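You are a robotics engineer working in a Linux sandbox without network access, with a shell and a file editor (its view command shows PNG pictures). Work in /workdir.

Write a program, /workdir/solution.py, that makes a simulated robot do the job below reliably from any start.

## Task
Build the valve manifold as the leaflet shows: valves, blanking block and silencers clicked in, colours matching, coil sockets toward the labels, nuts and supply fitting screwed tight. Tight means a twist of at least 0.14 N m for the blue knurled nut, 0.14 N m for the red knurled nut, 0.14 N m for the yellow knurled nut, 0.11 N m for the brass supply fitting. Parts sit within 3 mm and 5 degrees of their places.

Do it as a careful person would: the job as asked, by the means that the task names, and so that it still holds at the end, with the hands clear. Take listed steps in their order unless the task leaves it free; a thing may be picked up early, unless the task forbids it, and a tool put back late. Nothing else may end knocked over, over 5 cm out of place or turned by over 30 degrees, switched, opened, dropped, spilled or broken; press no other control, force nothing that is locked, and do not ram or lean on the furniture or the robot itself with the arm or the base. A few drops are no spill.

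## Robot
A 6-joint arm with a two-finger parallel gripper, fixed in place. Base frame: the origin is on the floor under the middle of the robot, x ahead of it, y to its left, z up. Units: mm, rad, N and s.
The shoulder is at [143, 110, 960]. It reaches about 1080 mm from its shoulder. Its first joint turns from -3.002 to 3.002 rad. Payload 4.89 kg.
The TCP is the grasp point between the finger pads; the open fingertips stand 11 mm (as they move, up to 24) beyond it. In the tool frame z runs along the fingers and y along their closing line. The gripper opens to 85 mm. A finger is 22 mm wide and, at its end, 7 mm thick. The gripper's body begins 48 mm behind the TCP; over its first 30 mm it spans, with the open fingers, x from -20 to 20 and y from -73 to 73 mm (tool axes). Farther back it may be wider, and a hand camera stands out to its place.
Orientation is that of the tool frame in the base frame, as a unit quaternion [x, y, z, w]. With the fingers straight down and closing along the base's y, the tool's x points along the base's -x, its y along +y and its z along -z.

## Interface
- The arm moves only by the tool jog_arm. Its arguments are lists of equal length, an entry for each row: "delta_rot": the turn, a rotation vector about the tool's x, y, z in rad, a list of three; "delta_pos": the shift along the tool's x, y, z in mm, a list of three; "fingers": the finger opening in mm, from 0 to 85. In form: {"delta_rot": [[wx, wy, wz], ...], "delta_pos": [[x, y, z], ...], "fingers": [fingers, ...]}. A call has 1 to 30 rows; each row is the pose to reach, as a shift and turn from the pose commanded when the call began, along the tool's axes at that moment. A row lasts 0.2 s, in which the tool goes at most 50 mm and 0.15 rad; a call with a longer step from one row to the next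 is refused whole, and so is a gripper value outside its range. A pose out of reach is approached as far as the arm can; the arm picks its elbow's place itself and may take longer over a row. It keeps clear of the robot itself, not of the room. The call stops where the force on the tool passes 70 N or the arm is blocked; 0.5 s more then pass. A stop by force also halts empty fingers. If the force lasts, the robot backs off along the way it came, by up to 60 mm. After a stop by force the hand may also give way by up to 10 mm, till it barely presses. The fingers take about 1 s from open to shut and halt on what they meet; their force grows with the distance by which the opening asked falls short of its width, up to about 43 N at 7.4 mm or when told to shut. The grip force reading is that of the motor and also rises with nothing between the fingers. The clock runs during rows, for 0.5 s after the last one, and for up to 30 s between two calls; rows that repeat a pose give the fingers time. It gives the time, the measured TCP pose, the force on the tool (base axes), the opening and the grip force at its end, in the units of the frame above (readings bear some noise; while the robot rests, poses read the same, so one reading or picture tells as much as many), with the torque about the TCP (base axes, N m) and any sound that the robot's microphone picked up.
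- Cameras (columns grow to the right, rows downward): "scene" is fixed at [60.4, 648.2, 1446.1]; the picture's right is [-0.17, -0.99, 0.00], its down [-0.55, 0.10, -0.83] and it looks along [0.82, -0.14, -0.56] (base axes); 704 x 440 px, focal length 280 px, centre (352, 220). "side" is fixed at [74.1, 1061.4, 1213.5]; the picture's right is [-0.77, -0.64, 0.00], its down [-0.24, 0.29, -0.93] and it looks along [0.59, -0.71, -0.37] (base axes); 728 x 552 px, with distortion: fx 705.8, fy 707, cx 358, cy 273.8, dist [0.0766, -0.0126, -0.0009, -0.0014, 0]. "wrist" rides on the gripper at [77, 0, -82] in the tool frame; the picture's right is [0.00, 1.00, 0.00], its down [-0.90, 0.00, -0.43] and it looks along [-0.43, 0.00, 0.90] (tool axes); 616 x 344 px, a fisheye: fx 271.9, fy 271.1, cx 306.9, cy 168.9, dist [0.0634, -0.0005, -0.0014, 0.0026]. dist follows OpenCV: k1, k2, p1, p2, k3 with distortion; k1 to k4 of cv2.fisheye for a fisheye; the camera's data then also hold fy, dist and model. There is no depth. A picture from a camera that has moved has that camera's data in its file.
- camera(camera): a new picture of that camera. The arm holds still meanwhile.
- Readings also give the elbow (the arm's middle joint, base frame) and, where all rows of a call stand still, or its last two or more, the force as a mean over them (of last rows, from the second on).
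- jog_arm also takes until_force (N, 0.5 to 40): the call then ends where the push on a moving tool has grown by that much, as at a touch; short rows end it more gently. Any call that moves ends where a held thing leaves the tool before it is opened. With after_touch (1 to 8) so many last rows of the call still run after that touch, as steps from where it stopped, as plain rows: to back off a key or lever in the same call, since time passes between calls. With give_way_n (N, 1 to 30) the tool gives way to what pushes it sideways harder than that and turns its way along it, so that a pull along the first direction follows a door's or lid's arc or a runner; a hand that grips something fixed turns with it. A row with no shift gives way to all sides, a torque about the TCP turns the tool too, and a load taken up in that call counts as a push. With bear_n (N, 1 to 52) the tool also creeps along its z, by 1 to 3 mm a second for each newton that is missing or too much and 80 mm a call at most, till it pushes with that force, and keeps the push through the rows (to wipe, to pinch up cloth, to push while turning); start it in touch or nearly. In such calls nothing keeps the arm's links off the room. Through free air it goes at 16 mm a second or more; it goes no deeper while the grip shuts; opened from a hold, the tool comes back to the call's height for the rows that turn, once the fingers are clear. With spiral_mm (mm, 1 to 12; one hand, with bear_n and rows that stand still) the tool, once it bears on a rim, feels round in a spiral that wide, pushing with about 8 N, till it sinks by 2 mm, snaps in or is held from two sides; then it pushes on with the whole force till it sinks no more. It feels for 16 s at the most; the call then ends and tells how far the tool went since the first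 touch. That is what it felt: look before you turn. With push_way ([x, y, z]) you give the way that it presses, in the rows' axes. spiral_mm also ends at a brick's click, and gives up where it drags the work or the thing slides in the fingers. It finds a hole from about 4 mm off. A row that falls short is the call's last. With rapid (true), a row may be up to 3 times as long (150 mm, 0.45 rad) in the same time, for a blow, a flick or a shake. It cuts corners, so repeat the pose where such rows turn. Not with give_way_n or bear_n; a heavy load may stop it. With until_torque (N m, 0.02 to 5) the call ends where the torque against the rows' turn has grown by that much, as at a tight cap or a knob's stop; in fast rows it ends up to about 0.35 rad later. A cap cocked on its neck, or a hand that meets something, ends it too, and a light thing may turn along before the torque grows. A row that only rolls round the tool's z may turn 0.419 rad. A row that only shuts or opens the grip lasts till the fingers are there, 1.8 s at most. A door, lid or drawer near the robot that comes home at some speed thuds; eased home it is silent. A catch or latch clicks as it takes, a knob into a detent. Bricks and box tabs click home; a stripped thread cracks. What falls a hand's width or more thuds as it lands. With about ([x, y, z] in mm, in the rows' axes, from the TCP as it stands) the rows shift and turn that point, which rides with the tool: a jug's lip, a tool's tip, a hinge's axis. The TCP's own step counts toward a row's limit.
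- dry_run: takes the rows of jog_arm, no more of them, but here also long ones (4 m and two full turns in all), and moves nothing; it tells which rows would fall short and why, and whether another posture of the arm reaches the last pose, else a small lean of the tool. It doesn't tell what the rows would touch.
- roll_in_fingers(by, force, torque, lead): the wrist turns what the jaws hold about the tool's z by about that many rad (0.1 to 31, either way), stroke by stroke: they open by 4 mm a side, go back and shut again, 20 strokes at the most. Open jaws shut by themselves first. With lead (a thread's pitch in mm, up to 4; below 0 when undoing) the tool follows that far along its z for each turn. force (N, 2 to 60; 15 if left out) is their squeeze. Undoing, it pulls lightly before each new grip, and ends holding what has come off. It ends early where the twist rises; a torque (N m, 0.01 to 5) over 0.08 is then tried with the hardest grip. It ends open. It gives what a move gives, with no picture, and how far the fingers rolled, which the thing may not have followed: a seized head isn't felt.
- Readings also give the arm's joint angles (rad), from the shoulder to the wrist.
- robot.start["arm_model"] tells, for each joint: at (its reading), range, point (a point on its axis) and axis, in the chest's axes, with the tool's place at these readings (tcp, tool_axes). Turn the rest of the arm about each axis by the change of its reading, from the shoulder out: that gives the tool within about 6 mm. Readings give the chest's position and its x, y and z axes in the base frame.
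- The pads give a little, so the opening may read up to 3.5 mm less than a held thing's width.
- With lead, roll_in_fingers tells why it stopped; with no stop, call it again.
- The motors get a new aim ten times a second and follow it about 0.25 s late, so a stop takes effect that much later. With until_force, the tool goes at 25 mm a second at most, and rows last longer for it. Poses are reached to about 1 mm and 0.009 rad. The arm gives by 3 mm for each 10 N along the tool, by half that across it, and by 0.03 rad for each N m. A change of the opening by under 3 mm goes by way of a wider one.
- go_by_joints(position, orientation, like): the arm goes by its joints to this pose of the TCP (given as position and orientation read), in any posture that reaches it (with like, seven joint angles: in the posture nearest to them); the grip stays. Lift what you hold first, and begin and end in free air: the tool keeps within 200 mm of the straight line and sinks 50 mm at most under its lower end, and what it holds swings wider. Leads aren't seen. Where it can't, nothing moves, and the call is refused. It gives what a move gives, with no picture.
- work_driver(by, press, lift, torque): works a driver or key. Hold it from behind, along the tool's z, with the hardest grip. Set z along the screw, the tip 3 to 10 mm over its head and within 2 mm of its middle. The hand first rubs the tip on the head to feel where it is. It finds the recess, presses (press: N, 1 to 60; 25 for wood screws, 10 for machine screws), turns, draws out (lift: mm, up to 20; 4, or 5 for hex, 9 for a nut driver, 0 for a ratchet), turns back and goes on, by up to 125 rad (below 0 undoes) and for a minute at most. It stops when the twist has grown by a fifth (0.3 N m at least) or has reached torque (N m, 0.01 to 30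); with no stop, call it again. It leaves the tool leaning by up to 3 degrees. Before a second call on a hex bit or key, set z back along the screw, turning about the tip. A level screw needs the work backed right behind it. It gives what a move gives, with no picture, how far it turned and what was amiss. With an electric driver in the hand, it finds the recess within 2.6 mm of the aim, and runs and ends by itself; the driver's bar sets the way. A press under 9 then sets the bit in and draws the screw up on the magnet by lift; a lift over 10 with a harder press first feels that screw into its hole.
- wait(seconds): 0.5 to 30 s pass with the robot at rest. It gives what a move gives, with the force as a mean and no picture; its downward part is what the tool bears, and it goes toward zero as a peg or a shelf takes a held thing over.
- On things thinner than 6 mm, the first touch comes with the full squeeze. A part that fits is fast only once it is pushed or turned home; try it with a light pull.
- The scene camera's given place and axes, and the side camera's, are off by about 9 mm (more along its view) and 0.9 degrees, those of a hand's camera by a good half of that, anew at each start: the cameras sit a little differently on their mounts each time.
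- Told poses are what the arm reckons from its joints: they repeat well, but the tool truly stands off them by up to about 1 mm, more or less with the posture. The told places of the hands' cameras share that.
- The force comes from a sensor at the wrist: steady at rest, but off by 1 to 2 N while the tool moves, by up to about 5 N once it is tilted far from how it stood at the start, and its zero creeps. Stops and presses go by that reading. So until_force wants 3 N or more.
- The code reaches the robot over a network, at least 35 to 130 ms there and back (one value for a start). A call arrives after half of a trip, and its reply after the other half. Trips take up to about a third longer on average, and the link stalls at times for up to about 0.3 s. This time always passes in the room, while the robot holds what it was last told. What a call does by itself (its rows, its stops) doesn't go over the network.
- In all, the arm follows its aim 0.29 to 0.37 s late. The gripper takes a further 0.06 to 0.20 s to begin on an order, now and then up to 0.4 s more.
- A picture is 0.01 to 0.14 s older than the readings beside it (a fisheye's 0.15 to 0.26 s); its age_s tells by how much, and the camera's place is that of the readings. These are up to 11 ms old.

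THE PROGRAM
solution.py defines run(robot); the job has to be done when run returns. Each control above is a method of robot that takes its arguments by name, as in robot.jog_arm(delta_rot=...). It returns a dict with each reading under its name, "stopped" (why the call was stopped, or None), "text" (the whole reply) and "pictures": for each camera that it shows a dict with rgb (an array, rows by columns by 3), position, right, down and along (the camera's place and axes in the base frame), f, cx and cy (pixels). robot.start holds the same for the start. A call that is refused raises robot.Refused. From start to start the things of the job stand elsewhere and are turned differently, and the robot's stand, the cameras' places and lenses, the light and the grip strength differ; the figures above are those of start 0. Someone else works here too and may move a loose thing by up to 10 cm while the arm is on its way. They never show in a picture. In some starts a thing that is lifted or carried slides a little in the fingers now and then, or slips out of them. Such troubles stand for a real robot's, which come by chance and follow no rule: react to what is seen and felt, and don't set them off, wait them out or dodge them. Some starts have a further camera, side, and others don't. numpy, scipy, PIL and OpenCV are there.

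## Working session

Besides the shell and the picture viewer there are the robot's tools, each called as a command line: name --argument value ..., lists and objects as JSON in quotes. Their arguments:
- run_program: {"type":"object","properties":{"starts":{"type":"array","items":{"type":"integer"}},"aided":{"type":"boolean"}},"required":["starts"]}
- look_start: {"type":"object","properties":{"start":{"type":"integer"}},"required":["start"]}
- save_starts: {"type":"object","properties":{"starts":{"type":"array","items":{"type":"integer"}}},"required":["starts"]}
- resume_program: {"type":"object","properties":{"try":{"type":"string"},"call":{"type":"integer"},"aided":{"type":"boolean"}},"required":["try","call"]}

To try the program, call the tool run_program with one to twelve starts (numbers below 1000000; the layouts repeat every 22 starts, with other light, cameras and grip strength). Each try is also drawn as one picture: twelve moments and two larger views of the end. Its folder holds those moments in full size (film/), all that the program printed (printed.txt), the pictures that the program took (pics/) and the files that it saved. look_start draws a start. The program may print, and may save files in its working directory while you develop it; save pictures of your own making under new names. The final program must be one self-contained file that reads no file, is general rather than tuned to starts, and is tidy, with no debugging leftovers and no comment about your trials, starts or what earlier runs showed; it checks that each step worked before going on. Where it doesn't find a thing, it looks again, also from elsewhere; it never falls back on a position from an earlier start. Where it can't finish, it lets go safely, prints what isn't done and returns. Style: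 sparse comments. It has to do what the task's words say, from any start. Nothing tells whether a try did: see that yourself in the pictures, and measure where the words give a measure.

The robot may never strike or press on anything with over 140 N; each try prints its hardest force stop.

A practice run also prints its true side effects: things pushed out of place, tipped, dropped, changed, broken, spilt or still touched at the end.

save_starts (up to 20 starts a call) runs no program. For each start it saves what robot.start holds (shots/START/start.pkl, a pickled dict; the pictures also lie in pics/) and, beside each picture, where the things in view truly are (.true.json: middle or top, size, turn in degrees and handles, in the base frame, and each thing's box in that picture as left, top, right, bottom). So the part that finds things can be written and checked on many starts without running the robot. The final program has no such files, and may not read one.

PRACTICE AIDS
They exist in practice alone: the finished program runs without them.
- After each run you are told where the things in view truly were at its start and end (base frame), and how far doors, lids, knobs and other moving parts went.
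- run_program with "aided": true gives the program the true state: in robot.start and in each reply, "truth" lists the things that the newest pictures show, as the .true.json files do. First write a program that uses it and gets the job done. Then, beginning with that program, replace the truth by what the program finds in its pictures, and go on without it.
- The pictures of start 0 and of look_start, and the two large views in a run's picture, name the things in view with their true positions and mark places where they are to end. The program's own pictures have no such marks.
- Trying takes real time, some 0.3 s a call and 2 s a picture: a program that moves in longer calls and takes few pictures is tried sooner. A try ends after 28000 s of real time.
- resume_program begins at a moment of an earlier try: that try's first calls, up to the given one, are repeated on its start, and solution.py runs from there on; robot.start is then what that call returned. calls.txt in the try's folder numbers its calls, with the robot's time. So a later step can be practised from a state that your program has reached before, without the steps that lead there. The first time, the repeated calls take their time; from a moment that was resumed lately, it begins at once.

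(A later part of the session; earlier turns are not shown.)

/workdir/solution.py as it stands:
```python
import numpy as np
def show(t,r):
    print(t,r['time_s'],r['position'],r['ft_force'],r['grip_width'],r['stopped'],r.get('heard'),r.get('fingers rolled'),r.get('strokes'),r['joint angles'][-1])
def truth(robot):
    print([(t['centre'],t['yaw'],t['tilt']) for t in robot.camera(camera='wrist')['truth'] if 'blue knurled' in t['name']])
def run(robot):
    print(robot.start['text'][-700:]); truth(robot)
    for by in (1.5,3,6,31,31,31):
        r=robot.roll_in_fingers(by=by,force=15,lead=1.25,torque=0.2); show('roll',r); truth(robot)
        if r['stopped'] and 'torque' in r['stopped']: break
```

```bash
cd /workdir && cat build.sh resume.sh && wc -l src/*.py dev/spy.py && cat src/f_job.py
```

```text
#!/bin/sh
# ./build.sh [spy]
cd /workdir
cat src/[a-z]_*.py > solution.py
[ "$1" = spy ] && cat dev/spy.py >> solution.py
python3 -m py_compile solution.py && wc -l solution.py
#!/bin/sh
# ./resume.sh RUNDIR VIEW : build with spy restoring the state of that view; prints the call number
cd /workdir; ./build.sh spy
sed -i "s/^RESUME = None/RESUME = ('$1', $2)/" solution.py
python3 - <<E
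import pickle
f=open('runs/$1/views.pkl','rb')
for _ in range($2+1): r=pickle.load(f)
print(r['tag'],r['held'],r.get('time'),[l.strip() for l in open('runs/$1/calls.txt') if 'camera' in l and float(l.split()[1])>=r.get('time',0)][:1])
E
  227 src/a_shapes.py
  212 src/b_arm.py
  176 src/c_view.py
  315 src/d_see.py
  280 src/e_plan.py
  359 src/f_job.py
  105 dev/spy.py
 1674 total


# ---------------------------------------------------------------- the job

# Camera places in the manifold's frame and the ways it faces there.
SURVEY = [(-420, -20, 300, 0), (-190, -20, 300, 0), (-110, -10, 220, 20), (40, -20, 300, 0),
          (290, -20, 300, 0), (60, -90, 230, 90), (420, -20, 300, 180), (190, -20, 300, 180),
          (110, -30, 220, 160), (-40, -20, 300, 180), (-290, -20, 300, 180), (-60, -70, 230, 90)]
SECOND_SURVEY = [(x, y, 230, 90) for y, way in ((-230, 1), (10, -1)) for x in (-420, -210, 0, 210, 420)[::way]]
FINAL_SURVEY = [(-170, -70, 230, 50), (0, -100, 230, 90), (200, -50, 230, 140)]
FOUND = 0.2
TORQUE = 0.2
LEAD = 1.25


class Builder:
    def __init__(self, robot):
        self.robot = robot
        self.arm = Arm(robot)
        self.scene = Scene(self.arm.kinematics)
        self.mount = np.zeros(6)
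        self.held = None
        self.grip = None
        self.views = []

    # Moving and looking

    def look(self):
        return View(self.arm.picture(), self.mount, self.arm.pose, self.arm.width)

    def travel(self, B, opening=None):
        arm, A = self.arm, self.arm.pose
        if self.held:
            edge = carry(self.grip, self.held.shape.edge[::2])
            balls = new_balls = np.vstack([hand_balls(round(arm.width)), np.c_[edge, np.zeros(len(edge))]])
        else:
            balls, new_balls = hand_balls(round(arm.width)), hand_balls(opening)
        corners = self.scene.route(A, B, balls, new_balls, self.held)
        up = line(A, corners[0], 20) + corners[:1]
        across = [T for a, b in zip(corners, corners[1:]) for T in self.arm.kinematics.arc(a, b, 32 if self.held else 44)]
        across += corners[-1:] * max(1, 0 if self.held else int(abs(opening - arm.width) / 12) - len(across))
        arm.follow(up + across + line(corners[-1], B, 20), [arm.opening] * len(up) + [0 if self.held else opening])

    def survey(self, stops):
        bench, views = self.scene.bench, []
        for *eye, heading in stops:
            T = turn_of(bench) @ turned(z=heading) @ HAND_DOWN
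            T = shifted(T, carry(bench, np.array(eye)) - T[:3, :3] @ CAMERA_AT)
            try:
                self.travel(self.scene.raised(T, 0), 85)
                views.append(self.look())
            except Failed as trouble:
                print(f'A view was left out: {trouble}.')
        return views

    def get_bearings(self):
        """Finds the manifold, fits the camera's mount on it, and finds everything else on the bench."""
        arm, scene = self.arm, self.scene
        rough = find_manifold([View(picture) for picture in self.robot.start['pictures'].values()])
        for swing in np.radians([0, 40, -40, 80, -80]):
            if rough is None:
                T = shifted(frame(turn=swing * UP) @ shifted(HAND_DOWN, [520, 0, 0]), 1200 * UP)
                arm.move(scene.raised(arm.pose, 1200))
                arm.follow(arm.kinematics.arc(arm.pose, T, 44))
                rough = find_manifold([self.look()])
        if rough is None:
            raise Failed('the manifold was not found')
        scene.bench = rough
        scene.fixtures = [Thing('not yet seen', Shape([box(1150, 300, 0, 290, MIXED, y=300)], 500), pose=rough)]
        views = self.survey(SURVEY)
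        nearer = find_manifold(views)
        self.mount, scene.bench = calibrate(views, rough if nearer is None else nearer)
        for view in views:
            view.remount(self.mount)

        scene.fixtures = [Thing('bench', BENCH, pose=scene.bench), Thing('manifold', MANIFOLD, pose=scene.bench)]
        for thing in (Thing('cream tray', tray(190, 150, CREAM), [CREAM]),
                      Thing('black tray', tray(170, 210, SLATE), [SLATE])):
            self.locate(thing, views, scene.ground(10))
            scene.fixtures.append(thing)
        leaflet = find_leaflet(views, scene.things(), scene.bench)
        if leaflet is None:
            raise Failed('the leaflet was not found')
        scene.fixtures += [Thing('leaflet', LEAFLET, pose=leaflet),
                           Thing('its prop', LEAFLET_PROP, pose=leaflet @ turned(x=LEAFLET_LEAN)),
                           Thing('white block', Shape([box(160, 40, 0, 18, WHITE)], 6), [WHITE])]
        self.locate(scene.fixtures[-1], views, scene.ground(10))
        self.find_missing(views)

    def locate(self, thing, views, points):
        merit, T = find(thing, views, self.scene.things(thing), points)
        thing.pose = T if merit > FOUND else None
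        return merit > FOUND

    def find_missing(self, views, points=None):
        for part in sorted(self.scene.parts, key=lambda part: -part.shape.radius):
            if part.pose is None:
                self.locate(part, views, self.scene.ground(5) if points is None else points)

    def forget_moved(self, views, but=None):
        """Drops the poses of loose parts that these views should show and don't."""
        for part in self.scene.parts:
            if part.pose is not None and not part.placed and part is not but:
                near = [view for view in sights(views, part.middle, 4) if norm(view.eye - part.middle) < 400]
                if near and match(part, near, self.scene.things(part), part.middle, [turn_of(part.pose)],
                                  lattice(2, 3), 32)[1] < -0.15:
                    part.pose = None

    def look_at(self, part, views):
        self.travel(self.scene.viewpoint(part.middle, views, part), 85)
        return views + [self.look()]

    def rise(self, part, views):
        return on_guide(part, views, self.scene.things(part), self.scene.bench @ part.seat)

    def inspect(self, part):
        """Finds out from near by how a part lies; looks all over the bench if it has gone."""
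        scene, views, surveys = self.scene, [], [SURVEY, SECOND_SURVEY, SURVEY]
        seat = scene.bench @ part.seat
        for _ in range(8):
            while part.pose is None:
                if not surveys:
                    raise Missing(f'the {part.name} was not found')
                all_round = self.survey(surveys.pop(0))
                self.forget_moved(all_round)
                self.find_missing(all_round)
            place = part.middle
            views = self.views = self.look_at(part, views or self.look_at(part, []))
            if part.carried and norm(place[:2] - seat[:2, 3]) < 50 and (up := self.rise(part, views)) is not None:
                part.pose, part.placed = shifted(seat, up * UP), part.thread > 0
                return
            around = scene.ground(4, place, 150)
            if not self.locate(part, views, around):
                self.locate(part, views[-1:], around)
                views = []
            elif norm(part.middle - place) > 25:
                views = []
            elif abs(part.pose[2, :3]).max() > 0.9999 or len(views) > 2:
                self.forget_moved(views, part)
                self.find_missing(views, around)
                return
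        raise Missing(f'the {part.name} could not be made out')

    # Handling

    def clear_of(self, part, T, opening):
        """The pose drawn back along the fingers till the hand is above the part."""
        top = carry(part.pose, part.shape.edge)[:, 2].max()
        return T @ frame(UP * max(top + 12 - lowest(T, hand_balls(opening)), 0) / T[2, 2])

    def take(self, part, plan):
        arm, others = self.arm, self.scene.things(part)
        self.travel(self.clear_of(part, part.pose @ plan.grasp, plan.opening), plan.opening)
        view = self.look()
        _, merit, T = judge(part, part.pose, [view], others)
        moved = norm(np.cross(carry(T, part.shape.middle) - part.middle, unit(view.eye - part.middle)))
        print('   hover %.2f %.1f' % (merit, moved))
        if merit < FOUND / 2 or moved > 2:
            raise Failed(f'the {part.name} is not where it was')
        part.pose = judge(part, part.pose, self.views + [view], others)[2]
        T = part.pose @ plan.grasp
        above = self.clear_of(part, T, plan.opening)
        arm.align(above)
        if arm.feel(T, 4, 4) and norm(arm.pose[:3, 3] - T[:3, 3]) > 2:
            arm.move(above)
            raise Failed(f'the fingers met something on their way to the {part.name}')
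        arm.grip(*np.arange(plan.opening, max(plan.width - 8, 0), -3.5), 0)
        if not -3.6 < arm.width - plan.width < 1.5:
            arm.grip(plan.opening)
            arm.move(above)
            raise Failed(f'the fingers missed the {part.name}')
        grip = inverse(plan.grasp)
        off = carry(inverse(arm.pose), part.middle) - carry(grip, part.shape.middle)
        self.held, self.grip, arm.holds = part, shifted(grip, off * [1, 0, 1]), arm.width
        part.carried = True

    def slide(self, view):
        """How far the held part seems to have slid down the fingers, and how far it has swung in them."""
        part, hand = self.held, self.arm.pose
        T = hand @ self.grip
        middle = carry(T, part.shape.middle)
        across = unit(np.cross(hand[:3, 1], view.eye - middle))
        moves = np.array([[*across, 0, 0, 0], [*hand[:3, 1], 0, 0, 0], [0, 0, 0, *hand[:3, 1]]])
        seen, share = fit(part.shape, T, [view], [], moves, (8, 5, 3, 2))
        return np.array([(carry(seen, part.shape.middle) - middle) @ across, np.degrees(norm(turn_between(T, seen))), share])

    def let_go(self, spare):
        arm, part = self.arm, self.held
        part.pose, opening = arm.pose @ self.grip, min(round(arm.width + spare), 85)
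        self.held, arm.holds = None, 0
        arm.grip(*np.arange(arm.width - 3, opening - 3, 3.5).clip(0), opening)

    def draw_back(self, part):
        self.arm.move(self.clear_of(part, self.arm.pose, round(self.arm.width)), 12)

    def put_down(self, target):
        arm, part = self.arm, self.held
        T = target @ inverse(self.grip)
        self.travel(shifted(T, 14 * UP))
        print('   slide', self.slide(self.look()))
        if not arm.feel(shifted(T, 4 * UP), 4, 2):
            arm.feel(shifted(T, -8 * UP), 4, 0.7)
        self.let_go(14)
        self.draw_back(part)
        part.pose = target

    def move_aside(self, part, plan, depth=0):
        if plan.blockers:
            if depth > 1:
                raise Failed(f'the {part.name} is hemmed in')
            self.inspect(plan.blockers[0])
            return self.move_aside(plan.blockers[0], self.scene.plan_move(plan.blockers[0]), depth + 1)
        self.take(part, plan)
        self.put_down(plan.target)

    def insert(self, part, seat):
        """Pushes the held part on to its guide, as far as it goes without turning."""
        arm, scene = self.arm, self.scene
        self.travel(shifted(seat @ inverse(self.grip), UP * (part.entry + 14)))
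        view = self.look()
        print('   slide', self.slide(view))
        others = [Thing('held', part.shape, pose=arm.pose @ self.grip)] + [p for p in scene.parts if p.placed]
        deck, share = fit(MANIFOLD_TOP, scene.bench, [view], others, FLAT, (3, 2))
        off = carry(deck, part.seat[:3, 3]) - seat[:3, 3]
        print('   deck', off.round(2), round(share, 2))
        T = shifted(seat @ inverse(self.grip), UP * part.thread + off * (share > 0.4 and norm(off) < 2))

        def short():
            return arm.pose[2, 3] - T[2, 3]

        def press(force):
            arm.feel(shifted(arm.pose, -UP * (max(short(), 0) + 6 + force / 2)), force, 1.3)
            print('   press', force, (arm.pose[:3, 3] - T[:3, 3]).round(1), arm.sounds.split(), bool(arm.reading['stopped']))

        arm.align(shifted(T, UP * (part.entry - part.thread + 4)))
        arm.sounds = ''
        press(5)
        if short() > 1.5 and 'snap' not in arm.sounds:
            arm.jog([arm.pose] * 3, bear_n=10, spiral_mm=3, push_way=(-arm.pose[2, :3]).tolist())
            print('   spiral', (arm.pose[:3, 3] - T[:3, 3]).round(1), arm.sounds.split(), arm.reading['stopped'], arm.reading['ft_force'])
            press(6)
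        if part.clicks and 'snap' not in arm.sounds:
            press(16)
        if part.clicks and 'snap' not in arm.sounds:
            if not arm.feel(shifted(arm.pose, 7 * UP), 4, 0.6) or short() > 2:
                raise Failed(f'the {part.name} did not click in')
        elif short() > (part.entry - part.thread) / 2 + 0.5:
            raise Failed(f'the {part.name} did not go in')

    def tighten(self, part):
        """Screws down a part that rests on its thread. Tells whether it got tight."""
        arm = self.arm
        T = self.scene.plan_turning(part, arm.pose)
        if norm(turn_between(arm.pose, T)) > 0.05 or norm(arm.pose[:3, 3] - T[:3, 3]) > 6:
            self.draw_back(part)
            self.travel(self.clear_of(part, T, 32), 32)
            arm.align(self.clear_of(part, T, 32))
        if arm.feel(T, 5, 3):
            return False
        for _ in range(5):
            stopped = arm.call('roll_in_fingers', by=31, force=15, lead=LEAD, torque=TORQUE)
            arm.opening = arm.width
            print('   roll', arm.reading['fingers rolled'], stopped, arm.pose[:3, 3].round(1))
            if stopped:
                return 'torque asked for' in stopped
        return False

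    def is_home(self, part, views):
        up = self.rise(part, views)
        return up is not None and up < 2.5

    def bring(self, part):
        """Puts a part on its guide, or else moves something so that this can be done next."""
        self.inspect(part)
        if part.placed:
            return
        plan = self.scene.plan_fitting(part)
        if plan is None or plan.blockers:
            self.move_aside(part, plan or self.scene.plan_move(part))
        else:
            self.take(part, plan)
            self.insert(part, plan.target)
            self.let_go(10)
            part.placed = True

    def finish(self, part):
        """Tightens a placed part if it has a thread, and checks that it is home."""
        tight = not part.thread or self.tighten(part)
        self.draw_back(part)
        part.pose, views = self.scene.bench @ part.seat, [self.look()]
        while tight and not (home := self.is_home(part, views)) and len(views) < 3:
            views = self.look_at(part, views)
        part.placed = part.done = tight and home
        if not part.done:
            raise Failed(f'the {part.name} is not home')

    def recover(self):
        """Frees the hand after a step that failed."""
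        arm, part = self.arm, self.held
        if part is None:
            return
        part.pose = arm.pose @ self.grip
        if arm.width < arm.holds - 4.5:
            self.held, arm.holds = None, 0
            arm.call('wait', seconds=2)
            part.pose = shifted(part.pose, UP * (TABLE + 15 - part.middle[2]))
            return
        rest = max(part.rests, key=lambda rest: rest[2, :3] @ part.pose[2, :3])
        rest = posed(part.shape, rest, UP * height(part.shape, rest))
        target = self.scene.spot(part, rest, Plan(inverse(self.grip), round(arm.width), None, None, []))
        if target is None:
            raise Failed(f'no room to put the {part.name} down')
        self.put_down(target)

    def install(self, part):
        for _ in range(14):
            try:
                self.recover()
                if not part.placed:
                    self.bring(part)
                if part.placed:
                    self.finish(part)
                    return
            except Missing:
                raise
            except Failed as trouble:
                print(f'Trying again: {trouble}.')
        raise Failed(f'gave up on the {part.name}')

    def check_all(self):
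        views = self.survey(FINAL_SURVEY)
        for part in self.scene.parts:
            part.done = self.is_home(part, views)

    def withdraw(self):
        """Sets down what the hand still holds, and lifts it clear."""
        arm = self.arm
        with contextlib.suppress(Failed):
            self.recover()
        with contextlib.suppress(Failed):
            if self.held:
                arm.feel(shifted(arm.pose, UP * (TABLE - arm.pose[2, 3])), 4, 4)
                self.let_go(14)
        with contextlib.suppress(Failed):
            arm.move(shifted(arm.pose, UP * max(TABLE + 200 - arm.pose[2, 3], 0)))


def run(robot):
    builder = Builder(robot)
    try:
        builder.get_bearings()
        for part in builder.scene.parts:
            builder.install(part)
        builder.check_all()
    except Failed as trouble:
        print(f'Stopped: {trouble}.')
    builder.withdraw()
    undone = [part.name for part in builder.scene.parts if not part.done]
    print('Not done: ' + ', '.join(undone) + '.' if undone else 'The manifold is built.')
```

```bash
cd /workdir && cat src/a_shapes.py src/b_arm.py
```

```text
"""Builds the valve manifold: supply fitting, valves, blanking block, silencers, coils, nuts.

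Things are found by fitting solid models to the hand camera's pictures. Poses are 4 x 4
matrices in mm. A part's frame has its origin under its foot, z up and -y toward the labels.
"""
import collections
import contextlib
import functools
import itertools

import cv2
import numpy as np
from numpy.lib.stride_tricks import sliding_window_view
from scipy.ndimage import binary_dilation
from scipy.optimize import least_squares
from scipy.spatial.transform import Rotation

TABLE = 740.0
UP = np.array([0.0, 0.0, 1.0])


class Failed(Exception):
    """A step that did not work."""


class Missing(Failed):
    """A thing that is nowhere to be seen."""


# ---------------------------------------------------------------- geometry

def frame(at=(0, 0, 0), turn=(0, 0, 0)):
    T = np.eye(4)
    T[:3, :3] = Rotation.from_rotvec(turn).as_matrix()
    T[:3, 3] = at
    return T


def turned(x=0.0, y=0.0, z=0.0):
    return frame(turn=np.radians([x, y, z]))


def shifted(T, by):
    T = T.copy()
    T[..., :3, 3] += by
    return T


def turn_of(T):
    return shifted(T, -T[:3, 3])


def inverse(T):
    return np.linalg.inv(T)


def carry(T, points):
    return points @ np.swapaxes(T[..., :3, :3], -1, -2) + (T[..., None, :3, 3] if T.ndim > 2 else T[:3, 3])


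def norm(v):
    return np.linalg.norm(v, axis=-1)


def unit(v):
    return v / (norm(v)[..., None] + 1e-12)


def angle(a, b):
    return np.degrees(np.arccos(np.clip((unit(a) * unit(b)).sum(-1), -1, 1)))


def turn_between(A, B):
    return Rotation.from_matrix(A[:3, :3].T @ B[:3, :3]).as_rotvec()


HAND_DOWN = turned(y=180)


# ---------------------------------------------------------------- solid models

(GREEN, RED, YELLOW, BLUE, CYAN, BRONZE, BRASS, BLACK, GREY, WHITE, CREAM, METAL, SLATE, PAPER,
 MIXED) = range(15)


def box(width, length, z0, z1, paint, x=0.0, y=0.0):
    return False, (x, y, (z0 + z1) / 2), (width / 2, length / 2, (z1 - z0) / 2), paint


def rod(radius, z0, z1, paint, x=0.0, y=0.0):
    return True, (x, y, (z0 + z1) / 2), (radius, radius, (z1 - z0) / 2), paint


class Shape:
    """A union of boxes and upright cylinders, the main one first. Very thin ones are marks and holes."""

    def __init__(self, solids, spacing=3.0):
        self.solids = [(r, np.array(c, float), np.array(h, float), p) for r, c, h, p in solids]
        self.bodies = [s for s in self.solids if s[2].min() > 0.2]
        self.low = np.min([c - h for _, c, h, _ in self.bodies], 0)
        self.high = np.max([c + h for _, c, h, _ in self.bodies], 0)
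        self.middle = self.bodies[0][1]
        self.round = all(is_round for is_round, *_ in self.bodies)
        self.paints = sorted({s[3] for s in self.solids})
        self.spacing = spacing
        lines = [line for s in self.solids for line in self._edges(*s[:3])]
        self.edge, self.tangent = (np.vstack(v) for v in zip(*lines))
        self.radius = norm(self.edge - self.middle).max() + spacing / 2

    def _line(self, a, b):
        n = int(max(1, round(norm(b - a) / self.spacing)))
        return a + np.outer((np.arange(n) + 0.5) / n, b - a), np.tile(unit(b - a), (n, 1))

    def _edges(self, is_round, c, h):
        sides = [(-1, 1) if v > 0.2 else (0,) for v in h]
        if is_round:
            a = np.linspace(0, 2 * np.pi, int(max(12, 8 * h[0] / self.spacing)), endpoint=False)
            ring = np.c_[np.cos(a), np.sin(a), 0 * a]
            for s in sides[2]:
                yield c + ring * h + s * h * UP, np.cross(UP, ring)
            return
        for k in np.flatnonzero(h > 0.2):
            for s in itertools.product(*[(0,) if i == k else sides[i] for i in range(3)]):
                along = h * np.eye(3)[k]
                yield self._line(c + s * h - along, c + s * h + along)

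    def outline(self, eye):
        """The edge points seen from an eye in the shape's frame, and their directions."""
        lines = [(self.edge, self.tangent)]
        for is_round, c, h, _ in self.bodies:
            d = eye - c
            if is_round and np.hypot(d[0], d[1]) > h[0]:
                for side in (-1, 1):
                    a = np.arctan2(d[1], d[0]) + side * np.arccos(h[0] / np.hypot(d[0], d[1]))
                    p = c + h * [np.cos(a), np.sin(a), 0]
                    lines.append(self._line(p - h * UP, p + h * UP))
        points, tangents = (np.vstack(v) for v in zip(*lines))
        seen = ~self.hides(points, eye)
        return points[seen], tangents[seen]

    @staticmethod
    def _entry(is_round, c, h, origin, ray):
        o = origin - c
        ray = np.where(abs(ray) < 1e-7, 1e-7, ray)
        spans = [((-h[k] - o[..., k]) / ray[..., k], (h[k] - o[..., k]) / ray[..., k])
                 for k in ((2,) if is_round else (0, 1, 2))]
        near, far = 0.0, np.inf
        for a, b in spans:
            near, far = np.maximum(near, np.minimum(a, b)), np.minimum(far, np.maximum(a, b))
        if is_round:
            a = ray[..., 0] ** 2 + ray[..., 1] ** 2
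            b = o[..., 0] * ray[..., 0] + o[..., 1] * ray[..., 1]
            root = np.sqrt(np.maximum(b * b - a * (o[..., 0] ** 2 + o[..., 1] ** 2 - h[0] ** 2), 0))
            near, far = np.maximum(near, (-b - root) / a), np.minimum(far, (-b + root) / a)
        return np.where(far > near, near, np.inf)

    def cast(self, origin, ray):
        """The distance to the shape along each ray, and the paint met (-1 for none)."""
        depth, paints = np.inf, -1
        for is_round, c, h, paint in self.solids:
            t = self._entry(is_round, c, h, origin, ray)
            paints = np.where(t < depth, paint, paints)
            depth = np.minimum(depth, t)
        return depth, paints

    def hides(self, points, eye):
        hidden = np.zeros(points.shape[:-1], bool)
        for is_round, c, h, _ in self.bodies:
            hidden |= self._entry(is_round, c, h - 0.15, points, eye - points) < 1
        return hidden

    def distance(self, points):
        least = np.inf
        for is_round, c, h, _ in self.bodies:
            q = abs(points - c)
            if is_round:
                q = np.stack([np.hypot(q[..., 0], q[..., 1]) - h[0], q[..., 2] - h[2]], -1)
            else:
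                q = q - h
            least = np.minimum(least, norm(np.maximum(q, 0)) + np.minimum(q.max(-1), 0))
        return least


def tray(width, length, paint):
    rims = [box(3, length, 0, 10, paint, x=s * (width - 3) / 2) for s in (-1, 1)]
    rims += [box(width, 3, 0, 10, paint, y=s * (length - 3) / 2) for s in (-1, 1)]
    return Shape([box(width - 6, length - 6, 0, 4, paint)] + rims, 10)


DECK = 36.0
STATION = {BLUE: -72.0, RED: -24.0, YELLOW: 24.0, GREY: 72.0}
SUPPLY = (-124.0, 0.0)
EXHAUSTS = ((122.0, 20.0), (122.0, -20.0))
STEM_Y = 12.0
DECK_MARKS = ([box(23, 62, DECK, DECK + 0.1, paint, x) for paint, x in STATION.items()]
              + [rod(6.2, DECK, DECK + 0.1, METAL, *SUPPLY)]
              + [rod(4.2, DECK, DECK + 0.1, METAL, *hole) for hole in EXHAUSTS])
MANIFOLD_TOP = Shape([box(290, 72, DECK - 0.5, DECK, METAL)] + DECK_MARKS, 4)
MANIFOLD = Shape([box(290, 72, 6, DECK, METAL), box(320, 100, 0, 6, METAL)] + DECK_MARKS
                 + [box(27, 16, 10, 22, MIXED, x, -43) for x in STATION.values()]
                 + [box(170, 0.1, 6, DECK, MIXED, y=-36.1)]
                 + [rod(r, DECK, DECK + 6, MIXED, x, y)
                    for x in STATION.values() for r, y in ((5, -20), (3, 20))], 8)


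def valve(paint):
    return Shape([box(24, 64, 0, 26, paint), box(24, 4.5, 26, 32, paint, y=29.75),
                  rod(4.8, 26, 52, METAL, y=STEM_Y), rod(3.6, 52, 64, METAL, y=STEM_Y),
                  rod(3.5, 26, 26.3, WHITE, y=-24), box(17, 0.1, 7, 19, WHITE, y=-32.05)])


def nut(paint):
    return Shape([rod(11, 0, 12, paint), rod(4.3, -0.1, 0, paint), rod(4.3, 12, 12.1, paint)], 2)


BLANK = Shape([box(24, 64, 0, 18, GREY), box(20, 8, 18, 18.1, WHITE, y=-20)])
COIL = Shape([box(24, 30, 0, 28, BLACK), box(18, 10, 7, 25, WHITE, y=-20),
              rod(5.5, -0.1, 0, BLACK), rod(5.5, 28, 28.1, BLACK)], 2.5)
SILENCER = Shape([rod(7.5, 17, 40.5, BRONZE), rod(6.4, 40.5, 42, BRONZE), rod(7.9, 12, 17, BLACK),
                  rod(3.5, 0, 12, BLACK)], 2)
FITTING = Shape([rod(11, 8, 24, BRASS), rod(4.5, 0, 8, BRASS), rod(7, 24, 29, CYAN),
                 rod(3.7, 29, 29.1, BLACK)], 2)
LEAFLET = Shape([box(420, 3, 0, 297, PAPER)], 10)
LEAFLET_LEAN = 28
LEAFLET_PROP = Shape([box(420, 135, 0, 100, MIXED, y=127.5), box(420, 75, 0, 200, MIXED, y=157.5)], 100)
BENCH = Shape([box(1150, 700, -30, 0, GREEN, y=90)], 100)
KEEP_OUT = Shape([box(600, 1400, -30, 350, MIXED, x=-880), box(2000, 400, -30, 900, MIXED, y=650)], 500)


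# ---------------------------------------------------------------- the arm

CAMERA_AT = np.array([77.0, 0.0, -82.0])
CAMERA_ALONG = np.array([-0.4305, 0.0, 0.9026])


def fingertip(opening):
    """How far the fingertips stand beyond the TCP."""
    return 24 - 13 * (max(opening - 12, 0) / 73) ** 2.3


def grid(xs, ys, zs, radius):
    return [(x, y, z, radius) for x in xs for y in ys for z in zs]


def chain(a, b, radius, gap):
    n = int(np.ceil(norm(np.subtract(b, a)) / gap)) + 1
    return [(*p, radius) for p in np.linspace(a, b, n)]


@functools.lru_cache(maxsize=None)
def hand_balls(opening):
    """The hand as balls (x, y, z, radius) in the tool frame."""
    y, z = opening / 2, fingertip(opening)
    half = grid(np.linspace(-11, 11, 7), (y, y + 3.5, y + 7), (z,), 0)
    half += grid((-7.5, -2.5, 2.5, 7.5), (y + 3.5,), z - np.array([3.5, 8, 13, 19, 25, 32]), 3.5)
    half += grid((-7, 0, 7), (y + 10,), z - np.array([9, 15, 22, 30]), 4)
    half += grid((-6, 6), (y + 10, y + 18, y + 26), (z - 45,), 9)
    for x in (-5, 5):
        half += chain((x, y + 26, z - 45), (x, 58, z - 92), 11, 12)
    for x in (-11, 11):
        half += chain((x, y + 6, z - 48), (x, 14, -60), 9, 12)
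    balls = half + [(x, -y, z, r) for x, y, z, r in half]
    balls += grid((-10, 10), (-24, -8, 8, 24), (-58, -74, -90), 11)
    balls += chain((0, 0, -120), (0, 0, -200), 42, 20)
    balls += grid((-42,), (-6, 6), (-90, -108), 17)
    balls += grid((78, 88), (-6, 6), (-93, -105), 14) + chain((45, 0, -124), (75, 0, -112), 10, 12)
    balls = np.array(balls)
    balls[balls[:, 2] < -55, 3] += 3
    return balls


def hand_outline(opening):
    """What of the hand its camera sees, as a shape in the tool frame."""
    y, z = opening / 2, fingertip(opening)
    solids = [box(42, 80, -100, -47, BLACK)]
    for s in (-1, 1):
        solids += [box(23, 8, z - 38, z + 0.5, BLACK, y=s * (y + 3.7)),
                   box(23, 9, z - 38, z - 3, BLACK, y=s * (y + 11)),
                   box(30, 36, z - 60, z - 33, BLACK, y=s * (y + 18)),
                   box(40, 62, z - 100, z - 47, BLACK, y=s * (y / 2 + 35))]
    return Shape(solids, 30)


class Kinematics:
    """The arm's inverse kinematics in its elbow-up posture, from its given model."""

    def __init__(self, start):
        model = start['arm_model']
        point = np.array(model['point']) + start['chest position']
        axis = np.array(model['axis'])
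        self.base = point[0]
        self.upper = norm(np.cross(point[3] - point[1], axis[1]))
        self.fore = norm(np.cross(point[4] - point[3], axis[1]))
        wrist = point[5] + axis[5] * ((point[6] - point[5]) @ axis[5])
        self.aside = (wrist - self.base) @ axis[1]
        self.link = norm(np.cross(wrist - point[4], axis[1]))
        self.tool = norm(np.array(model['tcp']) + start['chest position'] - wrist)
        self.limits = np.array(model['range'])

    def posture(self, at, along):
        """For tool places and directions: ease of reach, the tool's x at zero roll, links as balls."""
        wrist = at - self.tool * along
        d = wrist - self.base
        swing = np.arctan2(d[:, 1], d[:, 0]) - np.arcsin(np.minimum(self.aside / norm(d[:, :2]), 1))
        out = np.c_[np.cos(swing), np.sin(swing), 0 * swing]
        across = np.cross(UP, out)
        zero = np.cross(across, along)
        knuckle = wrist + self.link * unit(zero)
        r, z = ((knuckle - self.base) * out).sum(1), (knuckle - self.base)[:, 2]
        span = np.hypot(r, z)
        bend = np.arccos(np.clip((span ** 2 - self.upper ** 2 - self.fore ** 2)
                                 / (2 * self.upper * self.fore), -1, 1))
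        lean = np.arctan2(r, z) - np.arctan2(self.fore * np.sin(bend), self.upper + self.fore * np.cos(bend))
        ease = np.min([bend - 0.25, 2.6 - bend, norm(zero) - 0.45, self.limits[0, 1] - 0.05 - abs(swing),
                       1.15 - np.arcsin(np.clip(abs(unit(zero)[:, 2]), 0, 1))], 0)
        elbow = self.base + self.upper * (out * np.sin(lean)[:, None] + UP * np.cos(lean)[:, None])
        end = knuckle - self.aside * across
        centres = [wrist, wrist - 25 * unit(zero), (wrist + knuckle) / 2, knuckle, (knuckle + end) / 2]
        centres += [end + (elbow - end) * t for t in np.linspace(0, 1, 7)]
        return ease, unit(zero), np.stack(centres, 1)

    def check(self, poses):
        """For tool poses: ease of reach (below zero: out of reach), the last joint's roll, the links."""
        ease, zero, links = self.posture(poses[:, :3, 3], poses[:, :3, 2])
        roll = np.arctan2(-(zero * poses[:, :3, 1]).sum(1), (zero * poses[:, :3, 0]).sum(1))
        return np.minimum(ease, self.limits[6, 1] - 0.06 - abs(roll)), roll, links

    def between(self, A, B, t):
        a, b = A[:3, 3] - self.base, B[:3, 3] - self.base
        ends = np.array([[norm(v[:2]), np.arctan2(v[1], v[0]), v[2]] for v in (a, b)])
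        r, w, z = (ends[0] + np.outer(t, ends[1] - ends[0])).T
        at = self.base + np.c_[r * np.cos(w), r * np.sin(w), z]
        along = unit(A[:3, 2] + np.outer(t, B[:3, 2] - A[:3, 2]))
        rolls = self.check(np.array([A, B]))[1]
        roll = (rolls[0] + t * (rolls[1] - rolls[0]))[:, None]
        zero = self.posture(at, along)[1]
        x = zero * np.cos(roll) + np.cross(along, zero) * np.sin(roll)
        poses = np.tile(np.eye(4), (len(t), 1, 1))
        poses[:, :3] = np.stack([x, np.cross(along, x), along, at], -1)
        return poses

    def arc(self, A, B, step):
        """The poses of a move round the base that keeps the last joint in its range."""
        t = np.linspace(0, 1, 100)
        poses = self.between(A, B, t)
        turns = Rotation.from_matrix(poses[:, :3, :3])
        rows = np.r_[0, np.cumsum(np.maximum(norm(np.diff(poses[:, :3, 3], axis=0)) / step,
                                             (turns[:-1].inv() * turns[1:]).magnitude() / min(step / 200, 0.13)))]
        return self.between(A, B, np.interp(np.linspace(0, rows[-1], int(rows[-1]) + 2)[1:], rows, t))


def line(A, B, step=45.0, turn=0.13):
    """The poses of a straight move, without the first."""
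    w = turn_between(A, B)
    n = int(max(1, np.ceil(norm(B[:3, 3] - A[:3, 3]) / step), np.ceil(norm(w) / turn)))
    return [shifted(A @ frame(turn=w * t), (B[:3, 3] - A[:3, 3]) * t) for t in np.arange(1, n + 1) / n]


class Arm:
    """The robot's controls, in the frame in which the hand camera's places are told."""

    def __init__(self, robot):
        self.robot = robot
        self.kinematics = Kinematics(robot.start)
        self.reading = robot.start
        self.opening = float(min(85, robot.start['grip_width']))
        self.offsets = []
        self.offset = np.zeros(3)
        self.sounds = ''
        self.holds = 0

    @property
    def pose(self):
        turn = Rotation.from_quat(self.reading['orientation']).as_rotvec()
        return frame(np.array(self.reading['position']) + self.offset, turn)

    @property
    def width(self):
        return self.reading['grip_width']

    def call(self, control, **arguments):
        """Uses one of the robot's controls. Returns why it stopped, if it did."""
        try:
            self.reading = getattr(self.robot, control)(**arguments)
        except self.robot.Refused as refusal:
            raise Failed(f'{control} was refused: {refusal}') from refusal
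        self.sounds += f' {self.reading.get("heard") or ""}'
        if self.holds and self.width < self.holds - 4.5:
            raise Failed('the part slipped out of the fingers')
        return self.reading['stopped']

    def jog(self, poses, openings=None, origin=None, **options):
        """One call along the poses."""
        origin = self.pose if origin is None else origin
        if openings is None:
            openings = [self.opening] * len(poses)
        self.opening = openings[-1]
        rows = [inverse(origin) @ T for T in poses]
        return self.call('jog_arm', delta_rot=[turn_between(origin, T).tolist() for T in poses],
                         delta_pos=[row[:3, 3].tolist() for row in rows],
                         fingers=[float(opening) for opening in openings], **options)

    def follow(self, poses, openings=None):
        """Goes along any number of poses and comes to rest."""
        poses = list(poses) + [poses[-1]] * 2
        openings = list(openings or [self.opening])
        openings += openings[-1:] * (len(poses) - len(openings))
        origin = self.pose
        while poses:
            n = 1
            while n < min(30, len(poses)) and norm(turn_between(origin, poses[n])) < 2.9:
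                n += 1
            stopped = self.jog(poses[:n], openings[:n], origin)
            if stopped:
                raise Failed('a move stopped: ' + stopped)
            origin, poses, openings = poses[n - 1], poses[n:], openings[n:]

    def move(self, T, step=20.0):
        self.follow(line(self.pose, T, step))

    def align(self, T):
        for _ in range(3):
            if norm(self.pose[:3, 3] - T[:3, 3]) + 30 * norm(turn_between(self.pose, T)) > 0.5:
                self.move(T)

    def feel(self, T, force, step):
        """A straight move that ends at a touch. Tells whether it touched."""
        step = max(step, norm(T[:3, 3] - self.pose[:3, 3]) / 29)
        return bool(self.jog(line(self.pose, T, step), until_force=force))

    def grip(self, *openings):
        self.jog([self.pose] * len(openings), list(openings))

    def picture(self):
        picture = self.robot.camera(camera='wrist')['pictures']['wrist']
        told = np.array(self.reading['position']) + self.pose[:3, :3] @ CAMERA_AT
        self.offsets.append(picture['position'] - told)
        self.offset = np.mean(self.offsets[-6:], 0)
        return picture
```

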